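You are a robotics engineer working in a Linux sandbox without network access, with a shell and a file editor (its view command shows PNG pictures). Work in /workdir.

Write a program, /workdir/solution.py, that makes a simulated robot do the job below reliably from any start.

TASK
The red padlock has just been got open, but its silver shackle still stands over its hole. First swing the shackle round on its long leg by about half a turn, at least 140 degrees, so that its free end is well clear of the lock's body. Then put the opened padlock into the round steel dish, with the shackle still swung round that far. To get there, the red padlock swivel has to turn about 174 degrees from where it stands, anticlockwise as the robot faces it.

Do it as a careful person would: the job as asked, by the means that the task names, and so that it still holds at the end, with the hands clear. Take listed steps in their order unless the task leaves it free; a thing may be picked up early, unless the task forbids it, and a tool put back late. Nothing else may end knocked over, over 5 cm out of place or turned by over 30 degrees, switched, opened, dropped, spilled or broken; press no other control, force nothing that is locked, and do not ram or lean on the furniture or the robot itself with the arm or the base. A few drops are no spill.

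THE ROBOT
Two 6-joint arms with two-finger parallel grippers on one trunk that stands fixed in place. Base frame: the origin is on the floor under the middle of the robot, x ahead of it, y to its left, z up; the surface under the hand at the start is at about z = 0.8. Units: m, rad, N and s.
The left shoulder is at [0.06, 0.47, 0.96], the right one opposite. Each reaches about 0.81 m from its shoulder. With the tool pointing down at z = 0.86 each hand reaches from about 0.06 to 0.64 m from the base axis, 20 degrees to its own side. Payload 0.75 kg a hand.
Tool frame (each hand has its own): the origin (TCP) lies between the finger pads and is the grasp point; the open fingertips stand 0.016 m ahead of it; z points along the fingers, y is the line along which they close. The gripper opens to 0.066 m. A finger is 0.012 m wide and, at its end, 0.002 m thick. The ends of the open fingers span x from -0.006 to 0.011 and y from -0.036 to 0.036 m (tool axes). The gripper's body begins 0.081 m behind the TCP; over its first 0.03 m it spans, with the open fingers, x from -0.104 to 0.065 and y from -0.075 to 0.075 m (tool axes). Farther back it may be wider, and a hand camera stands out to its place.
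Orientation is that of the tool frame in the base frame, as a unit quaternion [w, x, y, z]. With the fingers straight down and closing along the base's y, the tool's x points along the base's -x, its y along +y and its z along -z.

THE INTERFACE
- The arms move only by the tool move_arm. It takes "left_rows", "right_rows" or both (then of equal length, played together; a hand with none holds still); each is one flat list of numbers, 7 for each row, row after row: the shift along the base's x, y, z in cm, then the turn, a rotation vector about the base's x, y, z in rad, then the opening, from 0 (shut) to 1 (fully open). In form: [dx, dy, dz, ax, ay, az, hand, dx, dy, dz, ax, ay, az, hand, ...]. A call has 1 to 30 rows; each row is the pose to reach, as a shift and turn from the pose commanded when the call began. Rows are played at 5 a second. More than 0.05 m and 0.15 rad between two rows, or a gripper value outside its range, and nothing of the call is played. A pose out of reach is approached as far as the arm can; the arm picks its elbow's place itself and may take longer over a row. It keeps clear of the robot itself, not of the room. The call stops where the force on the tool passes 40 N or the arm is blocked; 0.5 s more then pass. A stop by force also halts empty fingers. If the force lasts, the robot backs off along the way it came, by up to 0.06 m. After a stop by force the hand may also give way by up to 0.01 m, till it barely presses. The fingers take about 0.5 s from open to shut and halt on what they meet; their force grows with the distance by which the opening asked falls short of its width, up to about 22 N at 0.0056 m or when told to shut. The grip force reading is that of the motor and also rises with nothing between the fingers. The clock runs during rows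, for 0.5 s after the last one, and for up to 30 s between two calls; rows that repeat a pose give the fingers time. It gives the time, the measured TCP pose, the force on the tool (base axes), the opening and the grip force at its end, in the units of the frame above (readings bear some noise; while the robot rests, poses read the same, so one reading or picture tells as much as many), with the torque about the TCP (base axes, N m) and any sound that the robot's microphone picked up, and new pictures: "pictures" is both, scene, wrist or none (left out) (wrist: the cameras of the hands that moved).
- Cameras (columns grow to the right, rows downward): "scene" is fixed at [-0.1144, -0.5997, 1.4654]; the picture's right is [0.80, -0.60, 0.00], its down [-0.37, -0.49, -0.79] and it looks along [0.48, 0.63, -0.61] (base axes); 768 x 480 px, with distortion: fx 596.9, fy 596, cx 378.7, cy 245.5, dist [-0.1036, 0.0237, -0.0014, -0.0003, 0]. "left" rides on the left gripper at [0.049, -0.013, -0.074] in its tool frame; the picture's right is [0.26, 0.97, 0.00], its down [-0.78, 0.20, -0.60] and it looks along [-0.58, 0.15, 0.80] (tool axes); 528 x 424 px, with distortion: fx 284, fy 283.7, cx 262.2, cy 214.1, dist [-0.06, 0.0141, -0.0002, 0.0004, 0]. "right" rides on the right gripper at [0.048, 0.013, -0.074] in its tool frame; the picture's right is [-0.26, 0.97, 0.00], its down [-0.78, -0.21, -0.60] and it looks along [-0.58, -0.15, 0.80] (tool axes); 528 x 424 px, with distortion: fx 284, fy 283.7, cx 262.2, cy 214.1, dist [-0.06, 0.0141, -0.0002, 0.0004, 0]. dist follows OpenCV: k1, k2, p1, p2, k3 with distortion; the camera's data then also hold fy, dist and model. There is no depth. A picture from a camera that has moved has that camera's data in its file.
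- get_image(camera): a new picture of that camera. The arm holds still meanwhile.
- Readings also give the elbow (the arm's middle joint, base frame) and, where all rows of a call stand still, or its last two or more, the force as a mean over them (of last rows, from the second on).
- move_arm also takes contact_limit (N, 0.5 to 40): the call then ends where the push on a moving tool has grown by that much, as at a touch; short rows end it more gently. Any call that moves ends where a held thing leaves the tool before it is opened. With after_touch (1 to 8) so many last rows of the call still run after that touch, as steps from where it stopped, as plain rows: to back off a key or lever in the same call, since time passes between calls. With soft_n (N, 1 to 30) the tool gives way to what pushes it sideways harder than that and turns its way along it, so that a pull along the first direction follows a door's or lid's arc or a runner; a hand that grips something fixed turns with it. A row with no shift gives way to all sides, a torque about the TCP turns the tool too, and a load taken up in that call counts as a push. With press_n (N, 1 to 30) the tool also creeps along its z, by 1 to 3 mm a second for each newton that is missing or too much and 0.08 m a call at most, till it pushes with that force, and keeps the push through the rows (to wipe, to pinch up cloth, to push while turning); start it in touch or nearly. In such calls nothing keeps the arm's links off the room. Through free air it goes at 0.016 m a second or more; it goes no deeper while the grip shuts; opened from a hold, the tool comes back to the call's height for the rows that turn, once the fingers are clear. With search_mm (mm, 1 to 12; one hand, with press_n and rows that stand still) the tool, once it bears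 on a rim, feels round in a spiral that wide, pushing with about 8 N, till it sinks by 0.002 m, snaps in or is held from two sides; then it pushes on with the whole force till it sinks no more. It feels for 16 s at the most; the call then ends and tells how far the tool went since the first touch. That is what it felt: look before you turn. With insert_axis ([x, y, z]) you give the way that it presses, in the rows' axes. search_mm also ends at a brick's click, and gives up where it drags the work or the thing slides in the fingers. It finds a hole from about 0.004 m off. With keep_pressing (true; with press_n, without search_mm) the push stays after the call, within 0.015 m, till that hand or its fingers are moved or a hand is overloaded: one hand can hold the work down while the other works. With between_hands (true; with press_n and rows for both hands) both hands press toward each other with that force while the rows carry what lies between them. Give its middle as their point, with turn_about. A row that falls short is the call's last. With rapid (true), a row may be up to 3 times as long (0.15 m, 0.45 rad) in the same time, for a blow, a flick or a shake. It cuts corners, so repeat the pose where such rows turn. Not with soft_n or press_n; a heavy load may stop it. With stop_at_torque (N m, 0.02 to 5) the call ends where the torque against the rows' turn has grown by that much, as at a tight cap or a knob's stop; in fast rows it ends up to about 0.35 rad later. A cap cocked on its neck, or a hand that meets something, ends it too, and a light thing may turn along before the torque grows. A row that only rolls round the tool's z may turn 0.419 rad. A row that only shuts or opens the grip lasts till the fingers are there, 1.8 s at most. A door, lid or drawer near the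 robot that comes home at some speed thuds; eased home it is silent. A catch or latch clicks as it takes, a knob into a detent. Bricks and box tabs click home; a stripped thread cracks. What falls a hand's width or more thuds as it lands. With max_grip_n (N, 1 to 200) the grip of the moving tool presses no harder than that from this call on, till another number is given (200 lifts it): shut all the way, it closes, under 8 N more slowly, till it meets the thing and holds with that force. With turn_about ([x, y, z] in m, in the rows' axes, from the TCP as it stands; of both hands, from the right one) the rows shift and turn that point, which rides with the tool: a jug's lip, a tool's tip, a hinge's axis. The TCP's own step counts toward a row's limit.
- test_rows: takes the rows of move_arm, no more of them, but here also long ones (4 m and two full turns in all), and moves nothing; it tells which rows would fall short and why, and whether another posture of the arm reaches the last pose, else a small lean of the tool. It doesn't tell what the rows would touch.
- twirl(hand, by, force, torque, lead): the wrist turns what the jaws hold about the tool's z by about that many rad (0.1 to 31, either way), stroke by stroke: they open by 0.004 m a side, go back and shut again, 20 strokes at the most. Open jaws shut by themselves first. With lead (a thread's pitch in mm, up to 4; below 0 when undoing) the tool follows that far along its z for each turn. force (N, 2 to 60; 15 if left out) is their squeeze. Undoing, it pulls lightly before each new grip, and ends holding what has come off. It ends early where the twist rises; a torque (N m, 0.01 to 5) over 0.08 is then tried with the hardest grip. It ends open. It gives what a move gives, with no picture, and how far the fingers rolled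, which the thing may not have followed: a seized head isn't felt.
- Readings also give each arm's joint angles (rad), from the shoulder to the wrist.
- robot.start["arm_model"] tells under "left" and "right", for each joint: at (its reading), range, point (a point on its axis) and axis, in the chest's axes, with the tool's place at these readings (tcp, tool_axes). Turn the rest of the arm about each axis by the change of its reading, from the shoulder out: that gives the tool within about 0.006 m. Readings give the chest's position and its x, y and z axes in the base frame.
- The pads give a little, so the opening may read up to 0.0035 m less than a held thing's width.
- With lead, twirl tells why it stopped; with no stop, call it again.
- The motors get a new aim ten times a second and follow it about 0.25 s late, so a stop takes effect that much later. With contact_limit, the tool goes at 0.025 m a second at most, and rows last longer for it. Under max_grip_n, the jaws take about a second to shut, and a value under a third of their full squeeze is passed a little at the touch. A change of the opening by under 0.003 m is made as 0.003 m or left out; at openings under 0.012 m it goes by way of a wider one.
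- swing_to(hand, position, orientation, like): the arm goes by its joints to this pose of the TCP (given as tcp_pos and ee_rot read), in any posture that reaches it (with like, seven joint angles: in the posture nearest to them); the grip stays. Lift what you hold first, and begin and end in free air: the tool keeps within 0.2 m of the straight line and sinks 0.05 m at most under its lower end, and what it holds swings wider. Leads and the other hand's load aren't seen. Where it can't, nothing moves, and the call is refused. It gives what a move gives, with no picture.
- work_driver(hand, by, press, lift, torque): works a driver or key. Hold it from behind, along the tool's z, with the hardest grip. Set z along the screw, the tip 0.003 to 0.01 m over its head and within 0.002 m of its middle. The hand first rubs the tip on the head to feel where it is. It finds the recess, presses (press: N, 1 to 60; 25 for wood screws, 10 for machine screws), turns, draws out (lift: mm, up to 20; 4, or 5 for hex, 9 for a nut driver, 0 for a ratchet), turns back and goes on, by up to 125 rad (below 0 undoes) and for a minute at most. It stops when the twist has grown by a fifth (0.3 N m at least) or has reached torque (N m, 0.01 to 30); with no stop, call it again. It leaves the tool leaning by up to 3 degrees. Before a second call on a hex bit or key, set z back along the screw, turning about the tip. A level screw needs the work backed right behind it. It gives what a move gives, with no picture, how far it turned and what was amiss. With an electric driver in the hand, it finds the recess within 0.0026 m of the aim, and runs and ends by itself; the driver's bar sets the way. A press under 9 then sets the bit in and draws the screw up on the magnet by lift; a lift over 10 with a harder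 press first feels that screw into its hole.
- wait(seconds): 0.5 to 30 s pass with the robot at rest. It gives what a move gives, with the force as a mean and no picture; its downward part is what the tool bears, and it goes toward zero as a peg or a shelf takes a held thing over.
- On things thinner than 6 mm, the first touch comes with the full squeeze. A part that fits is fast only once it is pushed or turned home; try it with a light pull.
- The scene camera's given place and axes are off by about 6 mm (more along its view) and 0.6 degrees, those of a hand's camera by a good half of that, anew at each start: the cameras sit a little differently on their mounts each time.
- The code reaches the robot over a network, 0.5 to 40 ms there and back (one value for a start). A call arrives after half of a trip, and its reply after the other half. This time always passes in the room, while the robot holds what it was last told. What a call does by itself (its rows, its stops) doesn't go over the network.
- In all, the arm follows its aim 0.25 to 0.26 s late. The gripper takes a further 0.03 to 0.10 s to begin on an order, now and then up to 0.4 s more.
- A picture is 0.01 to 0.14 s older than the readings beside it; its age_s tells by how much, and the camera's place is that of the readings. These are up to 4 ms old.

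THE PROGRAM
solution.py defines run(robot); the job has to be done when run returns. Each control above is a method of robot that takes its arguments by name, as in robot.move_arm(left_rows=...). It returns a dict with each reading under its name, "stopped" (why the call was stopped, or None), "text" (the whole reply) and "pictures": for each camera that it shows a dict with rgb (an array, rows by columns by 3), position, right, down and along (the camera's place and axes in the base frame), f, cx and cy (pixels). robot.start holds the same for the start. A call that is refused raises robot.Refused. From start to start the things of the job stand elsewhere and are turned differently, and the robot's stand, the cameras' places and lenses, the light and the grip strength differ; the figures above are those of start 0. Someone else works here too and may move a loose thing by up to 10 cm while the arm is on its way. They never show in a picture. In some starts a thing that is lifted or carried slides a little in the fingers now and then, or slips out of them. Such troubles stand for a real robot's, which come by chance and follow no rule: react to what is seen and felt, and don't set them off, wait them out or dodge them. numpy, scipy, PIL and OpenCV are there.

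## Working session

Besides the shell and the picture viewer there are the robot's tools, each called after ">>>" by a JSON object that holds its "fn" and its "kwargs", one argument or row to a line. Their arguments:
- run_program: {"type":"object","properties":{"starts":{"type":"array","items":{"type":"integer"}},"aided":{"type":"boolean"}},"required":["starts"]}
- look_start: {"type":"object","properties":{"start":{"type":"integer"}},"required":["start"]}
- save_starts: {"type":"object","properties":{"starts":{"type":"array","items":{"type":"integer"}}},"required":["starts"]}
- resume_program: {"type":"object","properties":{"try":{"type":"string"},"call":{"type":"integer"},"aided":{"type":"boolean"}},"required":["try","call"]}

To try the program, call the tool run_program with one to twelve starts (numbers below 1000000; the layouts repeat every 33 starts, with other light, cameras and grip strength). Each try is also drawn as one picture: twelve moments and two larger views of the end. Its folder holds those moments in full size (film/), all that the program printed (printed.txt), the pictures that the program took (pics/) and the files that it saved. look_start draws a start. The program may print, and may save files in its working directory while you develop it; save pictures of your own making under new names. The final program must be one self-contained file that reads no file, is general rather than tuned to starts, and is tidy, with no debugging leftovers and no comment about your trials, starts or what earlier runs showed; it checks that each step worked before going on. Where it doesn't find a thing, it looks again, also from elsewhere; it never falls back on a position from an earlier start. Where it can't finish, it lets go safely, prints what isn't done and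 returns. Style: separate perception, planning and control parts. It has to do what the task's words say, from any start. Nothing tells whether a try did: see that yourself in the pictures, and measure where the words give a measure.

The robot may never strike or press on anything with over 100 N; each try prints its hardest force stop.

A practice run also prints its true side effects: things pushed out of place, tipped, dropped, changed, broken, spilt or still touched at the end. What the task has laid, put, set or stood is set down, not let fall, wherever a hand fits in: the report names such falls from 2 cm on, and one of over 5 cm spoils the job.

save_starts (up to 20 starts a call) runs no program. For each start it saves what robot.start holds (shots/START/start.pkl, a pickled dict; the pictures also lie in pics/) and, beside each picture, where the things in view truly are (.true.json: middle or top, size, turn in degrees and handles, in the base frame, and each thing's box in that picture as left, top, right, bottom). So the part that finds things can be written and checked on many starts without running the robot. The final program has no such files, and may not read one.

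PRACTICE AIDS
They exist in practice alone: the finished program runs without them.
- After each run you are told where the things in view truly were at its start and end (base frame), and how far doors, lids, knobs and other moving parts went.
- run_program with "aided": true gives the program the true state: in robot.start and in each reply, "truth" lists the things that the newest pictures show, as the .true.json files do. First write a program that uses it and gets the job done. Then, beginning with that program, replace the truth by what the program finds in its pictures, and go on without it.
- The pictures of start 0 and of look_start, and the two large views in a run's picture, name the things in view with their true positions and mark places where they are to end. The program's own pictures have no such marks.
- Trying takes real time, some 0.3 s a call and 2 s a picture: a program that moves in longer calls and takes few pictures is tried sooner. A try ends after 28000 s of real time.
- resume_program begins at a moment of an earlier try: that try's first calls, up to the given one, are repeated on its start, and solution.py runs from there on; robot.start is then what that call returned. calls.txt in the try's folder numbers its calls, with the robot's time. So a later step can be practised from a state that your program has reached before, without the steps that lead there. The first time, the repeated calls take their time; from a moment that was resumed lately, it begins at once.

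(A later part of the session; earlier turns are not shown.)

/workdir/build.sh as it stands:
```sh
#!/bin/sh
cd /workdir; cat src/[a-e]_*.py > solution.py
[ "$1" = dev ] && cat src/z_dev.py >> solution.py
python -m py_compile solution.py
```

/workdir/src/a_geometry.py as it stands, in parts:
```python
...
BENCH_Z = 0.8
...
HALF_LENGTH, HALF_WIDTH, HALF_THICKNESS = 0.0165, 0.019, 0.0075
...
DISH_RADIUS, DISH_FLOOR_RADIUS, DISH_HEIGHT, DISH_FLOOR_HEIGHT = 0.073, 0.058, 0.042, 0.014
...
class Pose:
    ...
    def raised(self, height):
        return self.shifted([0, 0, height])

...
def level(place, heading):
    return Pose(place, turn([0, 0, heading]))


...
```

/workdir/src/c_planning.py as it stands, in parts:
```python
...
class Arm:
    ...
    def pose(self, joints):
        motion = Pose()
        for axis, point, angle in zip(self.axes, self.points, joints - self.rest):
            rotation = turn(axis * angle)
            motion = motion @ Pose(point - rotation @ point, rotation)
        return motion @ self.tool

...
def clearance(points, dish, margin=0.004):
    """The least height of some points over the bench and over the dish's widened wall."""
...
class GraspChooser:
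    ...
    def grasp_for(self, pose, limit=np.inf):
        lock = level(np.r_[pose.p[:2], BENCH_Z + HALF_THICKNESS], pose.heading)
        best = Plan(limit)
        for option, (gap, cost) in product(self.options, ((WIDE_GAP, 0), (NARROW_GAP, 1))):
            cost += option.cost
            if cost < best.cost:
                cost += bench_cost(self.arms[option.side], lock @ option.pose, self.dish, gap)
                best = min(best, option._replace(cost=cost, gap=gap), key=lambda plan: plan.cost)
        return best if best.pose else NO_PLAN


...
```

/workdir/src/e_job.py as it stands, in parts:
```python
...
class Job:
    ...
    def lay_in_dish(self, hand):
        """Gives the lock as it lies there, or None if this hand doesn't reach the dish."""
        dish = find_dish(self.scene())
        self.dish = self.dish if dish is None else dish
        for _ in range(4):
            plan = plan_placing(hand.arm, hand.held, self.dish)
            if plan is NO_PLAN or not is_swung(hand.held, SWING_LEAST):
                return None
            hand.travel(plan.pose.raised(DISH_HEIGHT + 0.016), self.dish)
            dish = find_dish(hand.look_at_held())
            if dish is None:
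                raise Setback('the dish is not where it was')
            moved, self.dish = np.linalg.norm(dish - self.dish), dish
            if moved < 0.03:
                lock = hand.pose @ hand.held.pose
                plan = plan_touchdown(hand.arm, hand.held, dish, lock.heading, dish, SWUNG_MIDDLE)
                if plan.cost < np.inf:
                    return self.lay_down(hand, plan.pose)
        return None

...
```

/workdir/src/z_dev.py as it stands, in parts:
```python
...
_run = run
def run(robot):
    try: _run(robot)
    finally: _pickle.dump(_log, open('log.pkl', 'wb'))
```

View /workdir/v/a.png

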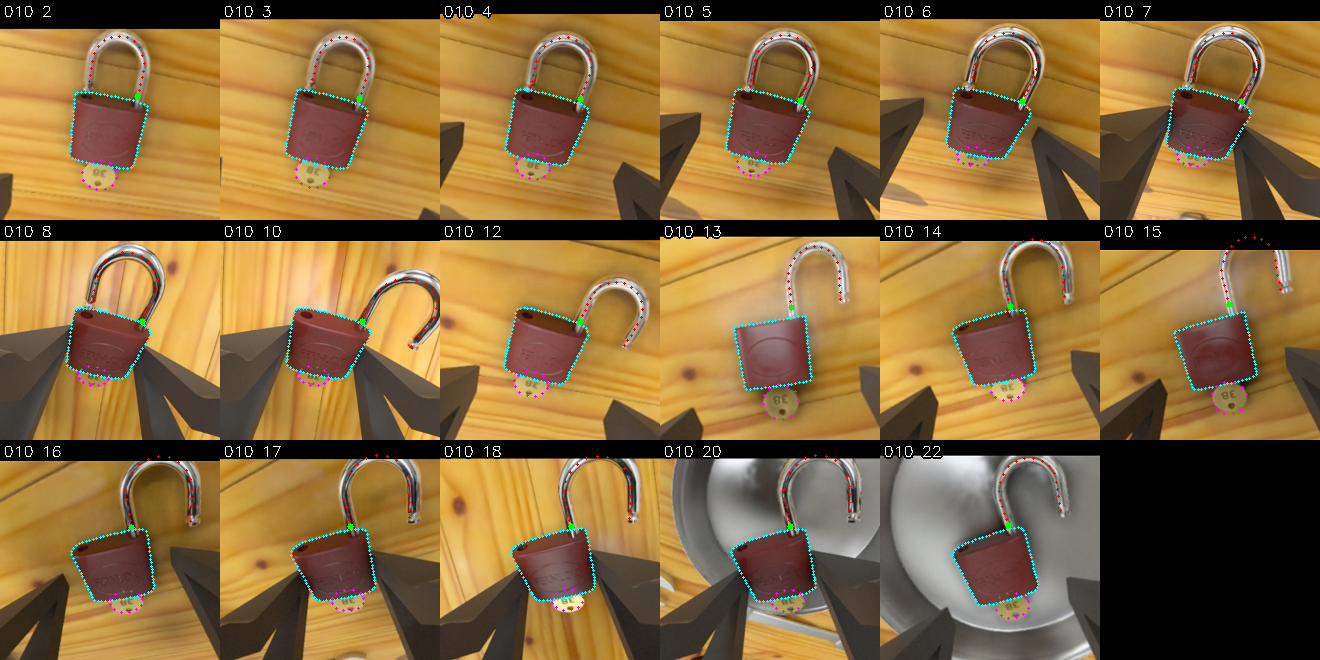

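```bash
cd /workdir; python - <<'E'
p='/workdir/src/c_planning.py'; s=open(p).read()
s=s.replace('''        lock = level(np.r_[pose.p[:2], BENCH_Z + HALF_THICKNESS], pose.heading)
''','''        lock = level(pose.p, pose.heading)
        lock = lock.raised(HALF_THICKNESS - clearance(pose.p[None], self.dish))
''')
open(p,'w').write(s)
p='/workdir/src/e_job.py'; s=open(p).read()
s=s.replace("plan.pose.raised(DISH_HEIGHT + 0.016)","plan.pose.raised(DISH_HEIGHT - DISH_FLOOR_HEIGHT + 0.016)")
open(p,'w').write(s)
p='/workdir/src/z_dev.py'; s=open(p).read()
s=s.replace('''    try: _run(robot)
    finally: _pickle.dump(_log, open('log.pkl', 'wb'))''','''    import builtins, io
    buf = io.StringIO(); real = builtins.print
    def both(*a):
        real(*a, file=buf)
        if str(a[0])[:4] in ('Look', 'Stop', 'Not ', 'Done'): real(*a)
    globals()['print'] = both
    try: _run(robot)
    finally: _pickle.dump(_log, open('log.pkl', 'wb')); open('trace.txt', 'w').write(buf.getvalue())''')
open(p,'w').write(s)
E
./build.sh dev
```

```text
(no output)
```

>>> {"fn": "run_program", "kwargs": {
  "starts": [1,3,4,9,12,14]
}}

```text
start 1: the program ran to its end; ended at 76 s after 50 calls; force stops 0; side effects: none; picture: runs/011_start1/film.png
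truly, at the start (base frame, m): red padlock middle [0.389, 0.1, 0.808], turned -90.0 degrees; steel parts dish middle [0.287, -0.091, 0.821], turned -163.0 degrees; red padlock key middle [0.407, 0.1, 0.808], turned -90.0 degrees; red padlock shackle middle [0.354, 0.101, 0.807], slid to 0.008 (shut 0.0, open 0.008); twenty-two millimetre spanner middle [0.488, -0.139, 0.804], turned -88.0 degrees; blue padlock middle [0.612, 0.142, 0.809], turned -65.0 degrees; blue padlock key middle [0.631, 0.15, 0.809], turned -65.0 degrees; vice jaw middle [0.57, 0.52, 0.87], slid to -0.0 (shut 0.0, open 0.08); small padlock shackle middle [0.646, -0.232, 0.844], slid to 0.0001 (shut 0.0, open 0.008); small padlock middle [0.646, -0.232, 0.816], turned 145.0 degrees; twenty-four millimetre spanner middle [0.496, -0.415, 0.805], turned 91.0 degrees; vice screw bar middle [0.57, 0.595, 0.846], turned to -0.0 degrees (shut 0.0, open 200.0); seventeen millimetre spanner middle [0.721, -0.143, 0.803], turned -109.0 degrees
truly, at the end (base frame, m): red padlock middle [0.278, -0.1, 0.822], turned -158.0 degrees; steel parts dish middle [0.287, -0.091, 0.821], turned -163.0 degrees; twenty-four millimetre spanner middle [0.496, -0.415, 0.805], turned 91.0 degrees; red padlock key middle [0.285, -0.117, 0.822], turned -158.0 degrees; red padlock shackle middle [0.288, -0.058, 0.825], slid to 0.008 (shut 0.0, open 0.008); twenty-two millimetre spanner middle [0.488, -0.139, 0.804], turned -88.0 degrees; large lock nut middle [0.52, -0.605, 0.813], turned -90.0 degrees; small padlock shackle middle [0.646, -0.232, 0.844], slid to 0.0001 (shut 0.0, open 0.008); big padlock shackle middle [0.663, -0.484, 0.852], slid to 0.0001 (shut 0.0, open 0.011)
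truly, parts that move: red padlock shackle slides from 0 (shut) to 8 (open) mm: 8 at the start, 8 to 8 on the way, 8 at the end; vice jaw slides from 0 (shut) to 80 (open) mm: -0 at the start, -0 to -0 on the way, -0 at the end; small padlock shackle slides from 0 (shut) to 8 (open) mm: 0.1 at the start, 0.1 to 0.1 on the way, 0.1 at the end; vice screw bar turns from 0 (shut) to 200 (open) degrees: -0 at the start, -0 to -0 on the way, -0 at the end; big padlock shackle slides from 0 (shut) to 11 (open) mm: 0.1 at the start, 0.1 to 0.1 on the way, 0.1 at the end; blue padlock shackle slides from 0 (shut) to 9 (open) mm: 0.1 at the start, 0.1 to 0.1 on the way, 0.1 at the end
Done: the opened padlock lies in the dish.

start 3: the program crashed; ended at 24 s after 23 calls; force stops 0; side effects: spare padlock is still touched; picture: runs/011_start3/film.png
truly, at the start (base frame, m): red padlock middle [0.489, 0.0, 0.808], turned -91.0 degrees; steel parts dish middle [0.376, -0.193, 0.821], turned -117.0 degrees; red padlock shackle middle [0.454, 0.001, 0.807], slid to 0.008 (shut 0.0, open 0.008); red padlock key middle [0.507, 0.0, 0.808], turned -91.0 degrees; twenty-two millimetre spanner middle [0.588, -0.239, 0.804], turned -88.0 degrees; blue padlock shackle middle [0.682, 0.029, 0.809], slid to 0.0001 (shut 0.0, open 0.009); blue padlock middle [0.712, 0.042, 0.809], turned -65.0 degrees
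truly, at the end (base frame, m): red padlock middle [0.489, -0.002, 0.818], turned -90.0 degrees; steel parts dish middle [0.376, -0.193, 0.821], turned -117.0 degrees; red padlock key middle [0.507, -0.002, 0.818], turned -90.0 degrees; red padlock shackle middle [0.453, -0.001, 0.818], slid to 0.008 (shut 0.0, open 0.008); blue padlock shackle middle [0.682, 0.029, 0.809], slid to 0.0001 (shut 0.0, open 0.009); blue padlock middle [0.712, 0.042, 0.809], turned -65.0 degrees; blue padlock key middle [0.731, 0.05, 0.809], turned -65.0 degrees; twenty-two millimetre spanner middle [0.588, -0.239, 0.804], turned -88.0 degrees; big padlock key middle [0.86, -0.031, 0.801], turned 20.0 degrees; small padlock key middle [0.889, -0.082, 0.801], turned -20.0 degrees; small padlock middle [0.746, -0.332, 0.816], turned 145.0 degrees; vice jaw middle [0.67, 0.42, 0.87], slid to -0.0 (shut 0.0, open 0.08)
truly, parts that move: red padlock shackle slides from 0 (shut) to 8 (open) mm: 8 at the start, 8 to 8 on the way, 8 at the end; blue padlock shackle slides from 0 (shut) to 9 (open) mm: 0.1 at the start, 0.1 to 0.1 on the way, 0.1 at the end; vice jaw slides from 0 (shut) to 80 (open) mm: -0 at the start, -0 to -0 on the way, -0 at the end; small padlock shackle slides from 0 (shut) to 8 (open) mm: 0.1 at the start, 0.1 to 0.1 on the way, 0.1 at the end
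Traceback (most recent call last):
  File "solution.py", line 1328, in run
    try: _run(robot)
         ~~~~^^^^^^^
  File "solution.py", line 1263, in run
    job.finish()
    ~~~~~~~~~~^^
  File "solution.py", line 1251, in finish
    lock = self.advance(lock)
  File "solution.py", line 1222, in advance
    hand = self.pick(lock)
  File "solution.py", line 1115, in pick
    return self.lift(hand, between)
           ~~~~~~~~~^^^^^^^^^^^^^^^
  File "solution.py", line 1132, in lift
    hand.look_at_held()
    ~~~~~~~~~~~~~~~~~^^
  File "solution.py", line 1017, in look_at_held
    held = find_held_lock(view.carried_by(self.mount), expected or self.held)
  File "solution.py", line 1285, in w
    try: r = fn(*a, **k)
             ~~^^^^^^^^^
  File "solution.py", line 488, in find_held_lock
    fits = [fit_lock(view, start, None, HELD_SPREAD, 16) for start in starts]
            ~~~~~~~~^^^^^^^^^^^^^^^^^^^^^^^^^^^^^^^^^^^^
  File "solution.py", line 379, in fit_lock
    misses, found, beyond = red_edges(view, view.project(now @ points), normals, reach)
                            ~~~~~~~~~^^^^^^^^^^^^^^^^^^^^^^^^^^^^^^^^^^^^^^^^^^^^^^^^^^
  File "solution.py", line 292, in red_edges
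    red = np.float32(redness(view.profiles(pixels, normals, offsets)))
                             ~~~~~~~~~~~~~^^^^^^^^^^^^^^^^^^^^^^^^^^
  File "solution.py", line 190, in profiles
    return self.colours(pixels[:, None] + offsets[..., None] * normals[:, None])
           ~~~~~~~~~~~~^^^^^^^^^^^^^^^^^^^^^^^^^^^^^^^^^^^^^^^^^^^^^^^^^^^^^^^^^
  File "solution.py", line 184, in colours
    found = cv2.remap(self.rgb, grid, None, cv2.INTER_LINEAR,
cv2.error: OpenCV(4.12.0) /io/opencv/modules/imgproc/src/imgwarp.cpp:1703: error: (-215:Assertion failed) !_map1.empty() in function 'remap'

start 4: the program ran to its end; ended at 2 s after 43 calls; force stops 0; side effects: none; picture: runs/011_start4/film.png
truly, at the start (base frame, m): red padlock middle [0.439, 0.0, 0.808], turned -91.0 degrees; steel parts dish middle [0.319, -0.198, 0.821], turned 113.0 degrees; red padlock shackle middle [0.404, 0.001, 0.807], slid to 0.008 (shut 0.0, open 0.008); red padlock key middle [0.457, 0.0, 0.808], turned -91.0 degrees; blue padlock shackle middle [0.632, 0.029, 0.809], slid to 0.0001 (shut 0.0, open 0.009); blue padlock middle [0.662, 0.042, 0.809], turned -65.0 degrees; blue padlock key middle [0.681, 0.05, 0.809], turned -65.0 degrees; twenty-two millimetre spanner middle [0.538, -0.239, 0.804], turned -88.0 degrees
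truly, at the end (base frame, m): red padlock middle [0.439, 0.0, 0.808], turned -91.0 degrees; steel parts dish middle [0.319, -0.198, 0.821], turned 113.0 degrees; red padlock shackle middle [0.404, 0.001, 0.807], slid to 0.008 (shut 0.0, open 0.008); red padlock key middle [0.457, 0.0, 0.808], turned -91.0 degrees; blue padlock shackle middle [0.632, 0.029, 0.809], slid to 0.0001 (shut 0.0, open 0.009); blue padlock middle [0.662, 0.042, 0.809], turned -65.0 degrees; blue padlock key middle [0.681, 0.05, 0.809], turned -65.0 degrees; twenty-two millimetre spanner middle [0.538, -0.239, 0.804], turned -88.0 degrees
truly, parts that move: red padlock shackle slides from 0 (shut) to 8 (open) mm: 8 at the start, 8 to 8 on the way, 8 at the end; blue padlock shackle slides from 0 (shut) to 9 (open) mm: 0.1 at the start, 0.1 to 0.1 on the way, 0.1 at the end
Looking again, as the right arm refused a move: 1.0015151515151515 is not a number from 0 to 1.
Looking again, as the right arm refused a move: 1.0015151515151515 is not a number from 0 to 1.
Looking again, as the right arm refused a move: 1.0015151515151515 is not a number from 0 to 1.
Looking again, as the right arm refused a move: 1.0015151515151515 is not a number from 0 to 1.
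Looking again, as the right arm refused a move: 1.0015151515151515 is not a number from 0 to 1.
Looking again, as the right arm refused a move: 1.0015151515151515 is not a number from 0 to 1.
Looking again, as the right arm refused a move: 1.0015151515151515 is not a number from 0 to 1.
Looking again, as the right arm refused a move: 1.0015151515151515 is not a number from 0 to 1.
Looking again, as the right arm refused a move: 1.0015151515151515 is not a number from 0 to 1.
Looking again, as the right arm refused a move: 1.0015151515151515 is not a number from 0 to 1.
Looking again, as the right arm refused a move: 1.0015151515151515 is not a number from 0 to 1.
Looking again, as the right arm refused a move: 1.0015151515151515 is not a number from 0 to 1.
Looking again, as the right arm refused a move: 1.0015151515151515 is not a number from 0 to 1.
Looking again, as the right arm refused a move: 1.0015151515151515 is not a number from 0 to 1.
Stopping, as the left arm refused a move: 1.0015151515151515 is not a number from 0 to 1.
Not done: the shackle is not swung round and the lock is not in the dish.

start 9: the program ran to its end; ended at 2 s after 43 calls; force stops 0; side effects: none; picture: runs/011_start9/film.png
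truly, at the start (base frame, m): red padlock middle [0.389, 0.05, 0.808], turned -90.0 degrees; steel parts dish middle [0.27, -0.263, 0.821], turned 57.0 degrees; red padlock shackle middle [0.354, 0.051, 0.807], slid to 0.008 (shut 0.0, open 0.008); red padlock key middle [0.407, 0.05, 0.808], turned -90.0 degrees; twenty-two millimetre spanner middle [0.488, -0.189, 0.804], turned -88.0 degrees; blue padlock shackle middle [0.582, 0.079, 0.809], slid to 0.0001 (shut 0.0, open 0.009); twenty-four millimetre spanner middle [0.496, -0.465, 0.805], turned 91.0 degrees; small padlock shackle middle [0.646, -0.282, 0.844], slid to 0.0001 (shut 0.0, open 0.008); blue padlock middle [0.612, 0.092, 0.809], turned -65.0 degrees; small padlock middle [0.646, -0.282, 0.816], turned 145.0 degrees; blue padlock key middle [0.631, 0.1, 0.809], turned -65.0 degrees; seventeen millimetre spanner middle [0.721, -0.193, 0.803], turned -109.0 degrees; big padlock shackle middle [0.663, -0.534, 0.852], slid to 0.0001 (shut 0.0, open 0.011); big padlock middle [0.663, -0.535, 0.819], turned -82.0 degrees
truly, at the end (base frame, m): red padlock middle [0.389, 0.05, 0.808], turned -90.0 degrees; steel parts dish middle [0.27, -0.263, 0.821], turned 57.0 degrees; red padlock shackle middle [0.354, 0.051, 0.807], slid to 0.008 (shut 0.0, open 0.008); red padlock key middle [0.407, 0.05, 0.808], turned -90.0 degrees; twenty-two millimetre spanner middle [0.488, -0.189, 0.804], turned -88.0 degrees; blue padlock shackle middle [0.582, 0.079, 0.809], slid to 0.0001 (shut 0.0, open 0.009); twenty-four millimetre spanner middle [0.496, -0.465, 0.805], turned 91.0 degrees; small padlock shackle middle [0.646, -0.282, 0.844], slid to 0.0001 (shut 0.0, open 0.008); blue padlock middle [0.612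, 0.092, 0.809], turned -65.0 degrees; small padlock middle [0.646, -0.282, 0.816], turned 145.0 degrees; blue padlock key middle [0.631, 0.1, 0.809], turned -65.0 degrees; seventeen millimetre spanner middle [0.721, -0.193, 0.803], turned -109.0 degrees; big padlock shackle middle [0.663, -0.534, 0.852], slid to 0.0001 (shut 0.0, open 0.011); big padlock middle [0.663, -0.535, 0.819], turned -82.0 degrees
truly, parts that move: red padlock shackle slides from 0 (shut) to 8 (open) mm: 8 at the start, 8 to 8 on the way, 8 at the end; blue padlock shackle slides from 0 (shut) to 9 (open) mm: 0.1 at the start, 0.1 to 0.1 on the way, 0.1 at the end; small padlock shackle slides from 0 (shut) to 8 (open) mm: 0.1 at the start, 0.1 to 0.1 on the way, 0.1 at the end; big padlock shackle slides from 0 (shut) to 11 (open) mm: 0.1 at the start, 0.1 to 0.1 on the way, 0.1 at the end
Looking again, as the right arm refused a move: 1.0015151515151515 is not a number from 0 to 1.
Looking again, as the right arm refused a move: 1.0015151515151515 is not a number from 0 to 1.
Looking again, as the right arm refused a move: 1.0015151515151515 is not a number from 0 to 1.
Looking again, as the right arm refused a move: 1.0015151515151515 is not a number from 0 to 1.
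Looking again, as the right arm refused a move: 1.0015151515151515 is not a number from 0 to 1.
Looking again, as the right arm refused a move: 1.0015151515151515 is not a number from 0 to 1.
Looking again, as the right arm refused a move: 1.0015151515151515 is not a number from 0 to 1.
Looking again, as the right arm refused a move: 1.0015151515151515 is not a number from 0 to 1.
Looking again, as the right arm refused a move: 1.0015151515151515 is not a number from 0 to 1.
Looking again, as the right arm refused a move: 1.0015151515151515 is not a number from 0 to 1.
Looking again, as the right arm refused a move: 1.0015151515151515 is not a number from 0 to 1.
Looking again, as the right arm refused a move: 1.0015151515151515 is not a number from 0 to 1.
Looking again, as the right arm refused a move: 1.0015151515151515 is not a number from 0 to 1.
Looking again, as the right arm refused a move: 1.0015151515151515 is not a number from 0 to 1.
Stopping, as the left arm refused a move: 1.0015151515151515 is not a number from 0 to 1.
Not done: the shackle is not swung round and the lock is not in the dish.

start 12: the program ran to its end; ended at 179 s after 130 calls; force stops 0; side effects: none; picture: runs/011_start12/film.png
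truly, at the start (base frame, m): red padlock middle [0.489, 0.1, 0.808], turned -91.0 degrees; steel parts dish middle [0.364, -0.044, 0.821], turned -56.0 degrees; red padlock shackle middle [0.454, 0.101, 0.807], slid to 0.008 (shut 0.0, open 0.008); red padlock key middle [0.507, 0.1, 0.808], turned -91.0 degrees; twenty-two millimetre spanner middle [0.588, -0.139, 0.804], turned -88.0 degrees; blue padlock shackle middle [0.682, 0.129, 0.809], slid to 0.0001 (shut 0.0, open 0.009)
truly, at the end (base frame, m): red padlock middle [0.367, -0.049, 0.822], turned 177.0 degrees; steel parts dish middle [0.364, -0.044, 0.821], turned -56.0 degrees; red padlock key middle [0.366, -0.067, 0.822], turned 178.0 degrees; red padlock cylinder middle [0.367, -0.056, 0.822], turned to -0.0 degrees (shut 0.0, open 75.0); twenty-four millimetre spanner middle [0.596, -0.415, 0.805], turned 91.0 degrees; red padlock shackle middle [0.394, -0.015, 0.824], slid to 0.008 (shut 0.0, open 0.008)
truly, parts that move: red padlock shackle slides from 0 (shut) to 8 (open) mm: 8 at the start, 8 to 8 on the way, 8 at the end; blue padlock shackle slides from 0 (shut) to 9 (open) mm: 0.1 at the start, 0.1 to 0.1 on the way, 0.1 at the end; small padlock shackle slides from 0 (shut) to 8 (open) mm: 0.1 at the start, 0.1 to 0.1 on the way, 0.1 at the end; red padlock cylinder turns from 0 (shut) to 75 (open) degrees: -0 at the start, -0 to -0 on the way, -0 at the end
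Looking again, as the lock slipped out of the fingers.
Looking again, as the lock slipped out of the fingers.
Looking again, as the lock slipped out of the fingers.
Done: the opened padlock lies in the dish.

start 14: the program ran to its end; ended at 130 s after 87 calls; force stops 0; side effects: none; picture: runs/011_start14/film.png
truly, at the start (base frame, m): red padlock middle [0.439, 0.05, 0.808], turned -91.0 degrees; steel parts dish middle [0.38, -0.15, 0.821], turned 2.0 degrees; twenty-two millimetre spanner middle [0.538, -0.189, 0.804], turned -88.0 degrees; red padlock shackle middle [0.404, 0.051, 0.807], slid to 0.008 (shut 0.0, open 0.008); red padlock key middle [0.457, 0.05, 0.808], turned -91.0 degrees; small padlock shackle middle [0.696, -0.282, 0.844], slid to 0.0001 (shut 0.0, open 0.008); twenty-four millimetre spanner middle [0.546, -0.465, 0.805], turned 91.0 degrees; small padlock middle [0.696, -0.282, 0.816], turned 145.0 degrees; blue padlock shackle middle [0.632, 0.079, 0.809], slid to 0.0001 (shut 0.0, open 0.009); blue padlock middle [0.662, 0.092, 0.809], turned -65.0 degrees; blue padlock key middle [0.681, 0.1, 0.809], turned -65.0 degrees
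truly, at the end (base frame, m): red padlock middle [0.377, -0.136, 0.822], turned 92.0 degrees; steel parts dish middle [0.38, -0.148, 0.821], turned 1.0 degrees; red padlock key middle [0.359, -0.136, 0.822], turned 92.0 degrees; red padlock shackle middle [0.413, -0.16, 0.821], slid to 0.008 (shut 0.0, open 0.008); twenty-four millimetre spanner middle [0.546, -0.465, 0.805], turned 91.0 degrees; twenty-two millimetre spanner middle [0.538, -0.189, 0.804], turned -88.0 degrees; vice jaw middle [0.62, 0.47, 0.87], slid to -0.0 (shut 0.0, open 0.08); vice screw bar middle [0.62, 0.545, 0.846], turned to -0.0 degrees (shut 0.0, open 200.0)
truly, parts that move: red padlock shackle slides from 0 (shut) to 8 (open) mm: 8 at the start, 8 to 8 on the way, 8 at the end; small padlock shackle slides from 0 (shut) to 8 (open) mm: 0.1 at the start, 0.1 to 0.1 on the way, 0.1 at the end; blue padlock shackle slides from 0 (shut) to 9 (open) mm: 0.1 at the start, 0.1 to 0.1 on the way, 0.1 at the end; vice jaw slides from 0 (shut) to 80 (open) mm: -0 at the start, -0 to -0 on the way, -0 at the end; vice screw bar turns from 0 (shut) to 200 (open) degrees: -0 at the start, -0 to -0 on the way, -0 at the end
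Done: the opened padlock lies in the dish.
```

```bash
cd /workdir; wc -l src/*.py; cut -c1-200 runs/011_start12/trace.txt | grep -v settle; python show.py 011_start12 $(seq 2 31)
```

```text
  128 src/a_geometry.py
  446 src/b_perception.py
  293 src/c_planning.py
  156 src/d_control.py
  243 src/e_job.py
   63 src/z_dev.py
 1329 total
   [0] find_dish: [ 0.3773 -0.0433  0.814 ] (0.0s)
   [1] red_places: [array([0.4969, 0.0994, 0.8075])] (0.0s)
   [2] plan_look: cost 0.7 left None p[480.5 106.2 926. ] x[-0.91  0.38 -0.17] z[ 0.16 -0.07 -0.98] (0.0s)
3 park/travel right n10 p[ 298. -360. 1076.] err[-2.2 -0.1  5.7][ 0.8  0.2 -0.1] F[13.  6.  5.] gap 0.066 
6 find_lock/travel left n9 p[478. 108. 918.] err[-2.9  1.7 -8.4][ 0.1  0.9 -0.2] F[-18.  14.  -3.] gap 0.066 
   [2] find_lying_lock: p[488.9  99.1 807.3] x[-1.    0.04  0.02] z[ 0.02 -0.    1.  ] phi 10 b 0.86 w 1.05 (0.2s)
   grasp cost 2.8 left 0.064 p[-0.4  0.  10.2] x[ 0.97  0.   -0.26] z[-0.26  0.   -0.97]
9 pick/travel left n6 p[466. 104. 898.] err[-1.9  4.1 -7.2][ 1.1  0.4 -0.1] F[ 18. -18.  -0.] gap 0.066 
   [3] follow_lying_lock: p[489.1  98.  807. ] x[-1.    0.03 -0.  ] z[-0. -0.  1.] phi 3 b 0.87 w 1.02 (0.1s)
10 advance/pick left n2 p[476.  98. 859.] err[-1.5  0.1 -1.3][0.2 0.2 0.1] F[ 4. -4.  6.] gap 0.066 
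   [4] follow_lying_lock: p[489.4  98.2 806.5] x[-1.    0.03 -0.  ] z[-0.01 -0.01  1.  ] phi -2 b 0.81 w 1.01 (0.1s)
11 advance/pick left n2 p[485.  98. 839.] err[ 1.1 -0.3  1.3][-0.  -0.2  0.3] F[-15.  15.   1.] gap 0.066 
   [5] follow_lying_lock: p[489.1  98.  806.4] x[-1.    0.04 -0.01] z[-0.01 -0.    1.  ] phi -4 b 0.71 w 1.02 (0.1s)
13 advance/pick left n3 p[488.  98. 818.] err[-1.2 -0.2  3.6][-0.2 -0.1  0.1] F[-18.  14.   7.] gap 0.066 
   [6] follow_lying_lock: p[489.9  98.1 806.4] x[-1.    0.03  0.03] z[ 0.03 -0.01  1.  ] phi -10 b 0.77 w 0.97 (0.1s)
14 advance/pick left n2 p[490.  98. 818.] err[-0.6 -0.5  5.2][-0.6 -0.4 -0. ] F[-21.  17.   6.] gap 0.066 
   [7] follow_lying_lock: p[489.7  98.2 806.3] x[-1.    0.03  0.03] z[ 0.03 -0.01  1.  ] phi -10 b 0.73 w 1.00 (0.1s)
17 pick/lift left n3 p[491.  99. 834.] err[-0.8  0.3 -3.3][-0.1  0.1 -0. ] F[ -1.   2. -10.] gap 0.037 
   [8] find_held_lock: p[ 3.4  0.4 10.6] x[ 0.97 -0.01 -0.26] z[-0.26 -0.   -0.97] phi -11 b 0.63 w 1.00 (0.1s)
   [9] plan_station: cost 1.2 None None p[415.4 107.5 858.2] x[-0.01 -0.91  0.42] z[ 0.   -0.42 -0.91] (0.0s)
21 swing/travel left n17 p[478. 101. 852.] err[63.1 -6.9 -6.3][ 23.8 -27.4 -71.3] F[ 7. -6.  2.] gap 0.0 stopped in row 4 (left hand): the held thing left the tool; the commanded pose is now the measu
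Looking again, as the lock slipped out of the fingers.
24 let_go left n10 p[473. 101. 941.] err[ 4.6 -4.1 10.1][-0.2 -0.5  0.3] F[ 3. -2. -6.] gap 0.0 
   [9] find_dish: [ 0.3774 -0.0433  0.814 ] (0.0s)
   [10] red_places: [array([0.501 , 0.0992, 0.8075])] (0.0s)
   [11] plan_look: cost 0.6 left None p[443.7  99.2 912.7] x[-0.87  0.   -0.5 ] z[ 0.5  -0.   -0.87] (0.0s)
27 find_lock/travel left n6 p[444.  98. 920.] err[ 0.7 -1.1  7.6][-0.8 -0.3 -0.9] F[ 14. -17.  -1.] gap 0.0645 
   [11] find_lying_lock: p[493.6  97.4 807. ] x[-1.    0.05 -0.  ] z[-0.01 -0.01  1.  ] phi -2 b 0.77 w 0.86 (0.2s)
   grasp cost 2.9 left 0.064 p[-0.4  0.  10.2] x[ 0.97  0.   -0.26] z[-0.26  0.   -0.97]
30 pick/travel left n5 p[466. 100. 896.] err[-4.5  1.7 -7.8][ 0.5  0.7 -0. ] F[-16.  17.  -3.] gap 0.0645 
   [12] follow_lying_lock: p[493.3  97.9 806.6] x[-1.    0.05  0.  ] z[ 0.   -0.01  1.  ] phi -3 b 0.87 w 1.01 (0.1s)
31 advance/pick left n2 p[482.  98. 860.] err[ 0.2  0.3 -0. ][0.3 0.3 0.1] F[-16.  14.   0.] gap 0.0645 
   [13] follow_lying_lock: p[493.4  98.1 806.4] x[-1.    0.06 -0.01] z[-0.01 -0.01  1.  ] phi -5 b 0.74 w 1.02 (0.1s)
32 advance/pick left n2 p[489.  98. 839.] err[0.8 0.1 1.2][-0.4 -0.7  0.6] F[ 4. -5.  6.] gap 0.0645 
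   [14] follow_lying_lock: p[494.1  98.2 806.4] x[-1.    0.06  0.02] z[ 0.02 -0.02  1.  ] phi -10 b 0.83 w 1.00 (0.1s)
35 advance/pick left n3 p[494.  97. 818.] err[-1.2 -1.2  3.1][-0.2  0.1 -0.3] F[-20.  18.   6.] gap 0.0643 
   [15] follow_lying_lock: p[494.3  98.2 806.6] x[-1.    0.05  0.04] z[ 0.04 -0.02  1.  ] phi -14 b 0.83 w 0.99 (0.1s)
38 pick/lift left n3 p[493.  98. 832.] err[-0.7  2.3 -5.2][0.8 0.4 0.1] F[ -2.   2. -10.] gap 0.037 
   [16] find_held_lock: p[ 1.8  0.5 11. ] x[ 0.97 -0.   -0.26] z[-0.26  0.   -0.97] phi -13 b 0.71 w 0.99 (0.1s)
   [17] plan_station: cost 1.2 None None p[415.5 106.2 859.2] x[-0.   -0.91  0.42] z[-0.   -0.42 -0.91] (0.0s)
43 swing/travel left n17 p[418. 104. 867.] err[ 3.  -2.7  8.2][ 2.3 -1.7 -2.4] F[-7.  5. -1.] gap 0.0 stopped in row 16 (left hand): the held thing left the tool; the commanded pose is now the measure
Looking again, as the lock slipped out of the fingers.
45 let_go left n10 p[420. 126. 947.] err[ 2.1 -0.7  4.5][-0.3 -0.4  0.2] F[ -3.   1. -10.] gap 0.0 
   [17] find_dish: [ 0.3774 -0.0433  0.814 ] (0.0s)
   [18] red_places: [array([0.4392, 0.092 , 0.8075])] (0.0s)
   [19] plan_look: cost 0.7 left None p[422.7  85.1 926. ] x[-0.91 -0.38 -0.17] z[ 0.16  0.07 -0.98] (0.0s)
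50 find_lock/travel left n8 p[423.  85. 920.] err[-0.1  0.2 -5.6][ 0.4  1.7 -0.3] F[-15.  19.  -4.] gap 0.0638 
   [19] find_lying_lock: p[430.1  93.4 805.5] x[-0.46 -0.89 -0.04] z[-0.02 -0.03  1.  ] phi 10 b 0.91 w 1.05 (0.2s)
   grasp cost 5.0 left 0.064 p[-3.   0.   9.8] x[1. 0. 0.] z[ 0.  0. -1.]
54 pick/travel left n7 p[430.  94. 906.] err[0.3 0.9 1.2][-0.2 -0.6 -0.1] F[-8.  8.  0.] gap 0.0638 
   [20] follow_lying_lock: p[429.8  93.5 806.4] x[-0.45 -0.89  0.01] z[-0.02  0.02  1.  ] phi 5 b 0.93 w 1.05 (0.1s)
55 advance/pick left n3 p[430.  96. 863.] err[ 0.2 -1.1  2.1][-0.2 -0.5  0.2] F[ 4. -5.  6.] gap 0.0638 
   [21] follow_lying_lock: p[429.9  93.7 805.9] x[-0.46 -0.89  0.01] z[-0.    0.02  1.  ] phi -5 b 0.89 w 1.05 (0.1s)
57 advance/pick left n2 p[431.  98. 837.] err[-0.6  0.9 -0.4][-0.2  0.2  0.4] F[ 1. -1.  5.] gap 0.0638 
   [22] follow_lying_lock: p[429.6  93.9 806.4] x[-0.46 -0.89  0.01] z[-0.02  0.03  1.  ] phi -6 b 0.87 w 1.05 (0.1s)
61 advance/pick left n3 p[430.  98. 816.] err[-0.6  1.   2. ][0.1 0.1 0.1] F[-1.  0.  8.] gap 0.0638 
   [23] follow_lying_lock: p[429.9  93.8 805.9] x[-0.46 -0.89  0.04] z[0.01 0.04 1.  ] phi -2 b 0.67 w 1.00 (0.1s)
64 pick/lift left n3 p[427. 101. 831.] err[-2.1  2.8 -4.4][ 0.8  0.7 -0. ] F[-2.  2. -9.] gap 0.037 
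   [24] find_held_lock: p[4.1 0.3 9.4] x[ 1.    0.   -0.02] z[-0.02 -0.01 -1.  ] phi -6 b 0.67 w 1.04 (0.1s)
   [25] plan_station: cost 1.5 None None p[415.2 109.1 854.8] x[ 0.   -0.78  0.63] z[ 0.01 -0.63 -0.78] (0.0s)
68 swing/travel left n15 p[412. 108. 853.] err[-2.9 -0.6 -2.1][0.4 0.3 0.2] F[-2.  1.  2.] gap 0.037 
   [25] find_held_lock: p[3.5 0.2 9.6] x[ 1.   -0.01 -0.06] z[-0.06 -0.03 -1.  ] phi -7 b 0.70 w 1.04 (0.1s)
72 push/travel right n15 p[397.   0. 921.] err[ -3.5  -1.1 -13.3][-2.1  1.3  0.6] F[-14. -14.   2.] gap 0.0 
74 swing/push right n2 p[400.  31. 906.] err[-0.   0.1 -0.9][ 0.  -0.1  0. ] F[-14. -15.   3.] gap 0.0 
   [26] find_end_face: p[408.7 116.8 834.3] x[-0.   -0.74  0.68] z[-0.03  0.68  0.74] (0.4s)
81 swing/push right n11 p[419.  78. 856.] err[ 0.  -3.9 -8.9][-0.9  0.5  0.3] F[-20. -24.   1.] gap 0.0 
84 swing/push right n11 p[413.  95. 876.] err[ 1.6 -0.1 -4. ][ 0.1  0.2 -0. ] F[-5. -7. -6.] gap 0.0 
86 swing/push right n10 p[406.  91. 876.] err[13.2 -8.2 -9.3][-0.2  0.3 -1.4] F[26. 19. -7.] gap 0.0 
89 swing/push right n10 p[394.  84. 876.] err[17.1 -8.6 -1.5][ 0.  -0.5 -1.5] F[29. 19. -9.] gap 0.0 
91 swing/push right n6 p[367.  65. 913.] err[-13.4   6.   -0.1][-0.   0.4  1. ] F[14. 20. -5.] gap 0.0 
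   [27] find_held_lock: p[ 1.5 -0.3 18.1] x[1.   0.04 0.  ] z[ 0.01 -0.13 -0.99] phi 144 b 0.56 w 0.28 (0.1s)
96 park/travel right n16 p[ 298. -356. 1078.] err[-2.4  4.5  8. ][ 2.3 -1.3  1.6] F[ 2.  2. -7.] gap 0.0 
   [28] plan_relay: cost 3.3 None None p[418.1 100.8 825.4] x[-0.73  0.68  0.01] z[-0.1  -0.09 -0.99] (0.3s)
101 lay_aside/travel left n22 p[418. 103. 848.] err[-0.3  2.4 -2.6][ 1.5  2.5 -0.9] F[-6.  5.  3.] gap 0.0372 
104 lay_aside/lay_down left n2 p[416.  99. 836.] err[-1.8 -1.5 -0.9][-0.3  0.3  0.1] F[ 3. -4.  6.] gap 0.0372 
106 lay_aside/lay_down left n3 p[416. 101. 821.] err[-2.2  0.1  0.9][-0.2 -0.  -0.4] F[ 5. -4.  5.] gap 0.0372 
110 lay_aside/lay_down left n9 p[427. 107. 893.] err[3.4 1.2 8. ][-0.2  0.3  0.1] F[-3.  1. -8.] gap 0.05 
   [28] follow_lying_lock: p[409.5 106.4 806.3] x[-0.66  0.75  0.04] z[ 0.03 -0.03  1.  ] phi 112 b 0.83 w 0.83 (0.1s)
   grasp cost 2.7 left 0.064 p[-0.4  0.  10.2] x[ 0.97  0.   -0.26] z[-0.26  0.   -0.97]
114 pick/travel left n6 p[396. 121. 911.] err[-1.3 -0.3  6.3][-0.7 -0.5 -1. ] F[ 15. -14.  -2.] gap 0.064 
   [29] follow_lying_lock: p[409.5 105.7 807.1] x[-0.66  0.75  0.03] z[ 0.03 -0.02  1.  ] phi 112 b 0.86 w 0.78 (0.1s)
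115 advance/pick left n3 p[401. 116. 860.] err[-2.4  2.6 -1. ][ 0.2  0.2 -0.3] F[ 2. -1.  5.] gap 0.064 
   [30] follow_lying_lock: p[409.3 104.9 806.1] x[-0.66  0.75  0.03] z[ 0.02 -0.02  1.  ] phi 114 b 0.87 w 0.81 (0.1s)
116 advance/pick left n2 p[403. 111. 835.] err[-3.4  2.5 -2.4][ 0.5  0.6 -0.3] F[-6.  7.  4.] gap 0.064 
   [31] follow_lying_lock: p[409.4 104.8 805.9] x[-0.66  0.75  0.02] z[ 0.01 -0.02  1.  ] phi 115 b 0.79 w 0.84 (0.1s)
120 advance/pick left n3 p[409. 106. 818.] err[-0.6  1.3  3.9][-0.1  0.3  0.4] F[-14.  16.  10.] gap 0.0643 
   [32] follow_lying_lock: p[409.8 103.9 805.9] x[-0.66  0.75  0.04] z[ 0.02 -0.04  1.  ] phi 116 b 0.69 w 0.88 (0.1s)
121 advance/pick left n1 p[410. 104. 818.] err[-0.1  1.1  5.5][-0.4 -0.1  0.8] F[-16.  18.  11.] gap 0.064 
   [33] follow_lying_lock: p[410.  104.  805.6] x[-0.66  0.75  0.04] z[ 0.02 -0.04  1.  ] phi 117 b 0.69 w 0.90 (0.1s)
124 pick/lift left n3 p[411. 103. 837.] err[-1.7 -1.8 -0.3][-0.2  0.2  0.2] F[ -1.   2. -10.] gap 0.037 
   [34] find_held_lock: p[ 2.4  0.4 10.9] x[ 0.97 -0.   -0.25] z[-0.25  0.01 -0.97] phi 118 b 0.50 w 0.93 (0.1s)
   [35] plan_station: cost 1.2 None None p[415.5 106.8 858.8] x[-0.01 -0.9   0.43] z[-0.01 -0.43 -0.9 ] (0.0s)
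130 swing/travel left n27 p[416. 110. 856.] err[ 1.   3.5 -2.7][ 0.3 -2.3  2.7] F[ 14. -12.  -7.] gap 0.037 
   [35] find_held_lock: p[ 2.5  0.4 12.1] x[ 0.97 -0.   -0.25] z[-0.25  0.07 -0.96] phi 122 b 0.80 w 0.95 (0.1s)
135 push/travel right n17 p[384.  11. 925.] err[-21.1  10.5  -3.2][-1.   0.8  2.2] F[-12. -15.   1.] gap 0.0 
136 swing/push right n2 p[405.  31. 902.] err[ 0.   0.3 -0.6][-0.1  0.2  0.1] F[-14. -15.   2.] gap 0.0 
   [36] find_end_face: p[412.9 104.5 843.3] x[-0.03 -0.74  0.67] z[-0.18  0.66  0.72] (0.4s)
141 swing/push right n8 p[388.  83. 876.] err[ -0.9  -1.6 -14.3][-1.3  0.7  0. ] F[17. 20. -4.] gap 0.0 
144 swing/push right n8 p[377.  76. 880.] err[-0.3 -0.7 -1.8][-0.3 -0.1  0.2] F[16. 19. -6.] gap 0.0 
146 swing/push right n7 p[382.  41. 919.] err[ 2.9 -3.4  0.9][-0.2 -0.1 -0.1] F[13. 16. -5.] gap 0.0 
   [37] find_held_lock: p[ 2.5  0.4 12.1] x[ 0.97 -0.01 -0.25] z[-0.25  0.07 -0.96] phi 175 b 0.79 w 0.99 (0.1s)
151 park/travel right n16 p[ 300. -354. 1077.] err[-0.4  6.4  6.7][ 2.9 -1.1  1.4] F[ 0.  1. -9.] gap 0.0 
   [38] find_dish: [ 0.3773 -0.0434  0.814 ] (0.0s)
   [39] plan_placing: cost 0.9 None None p[364.9 -47.7 833.8] x[ 0.03  0.97 -0.25] z[ 0.07 -0.25 -0.96] (0.0s)
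160 lay_in_dish/travel left n36 p[368. -47. 873.] err[ 2.6  0.9 -5. ][ 2.9  0.7 -0.6] F[ 4. -7.  5.] gap 0.037 
   [39] find_held_lock: p[ 0.7  0.5 19.4] x[ 0.99 -0.   -0.17] z[-0.17  0.13 -0.98] phi -174 b 0.76 w 0.68 (0.1s)
   [40] find_dish: [ 0.3648 -0.044   0.814 ] (0.0s)
165 lay_in_dish/lay_down left n3 p[350. -45. 858.] err[-0.3  0.7  5.1][-0.2 -0.2 -0.3] F[ 3. -5.  4.] gap 0.037 
166 lay_in_dish/lay_down left n3 p[350. -48. 846.] err[-1.3 -2.2 10.8][-0.9 -0.4 -0. ] F[-10.  18.  -1.] gap 0.0 stopped in row 4 (left hand): the held thing left the tool; the commanded pose is now t
Looking again, as the lock slipped out of the fingers.
169 let_go left n10 p[339. -40. 926.] err[-2.6 -3.2  1.3][-2.9 -1.3  0.6] F[-1.  2. -9.] gap 0.0 
   [41] find_dish: [ 0.3774 -0.0433  0.814 ] (0.0s)
   [42] red_places: [array([ 0.3642, -0.0579,  0.8075])] (0.0s)
   [43] plan_look: cost 0.5 left None p[342.3  -4.9 912.7] x[-0.33  0.8  -0.5 ] z[ 0.19 -0.46 -0.87] (0.0s)
173 find_lock/travel left n6 p[344.  -1. 913.] err[ 1.3  3.8 -0.1][-1.  -0.9  2. ] F[  9. -17.  -1.] gap 0.0638 
   [43] find_lying_lock: p[366.6 -48.5 821.4] x[ 0.13  0.99 -0.06] z[0.09 0.05 0.99] phi 165 b 0.66 w 0.36 (0.2s)
176 let_go left n10 p[332.  31. 983.] err[ 1.8  4.  -0.7][ 1.7 -1.1 -0.8] F[  9. -14.  -1.] gap 0.0638 
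179 park/travel left n12 p[ 300.  356. 1082.] err[ 0.1 -4.2 12.3][-0.  -0.9 -1.3] F[-1. -1. -9.] gap 0.0638 
Done: the opened padlock lies in the dish.
```

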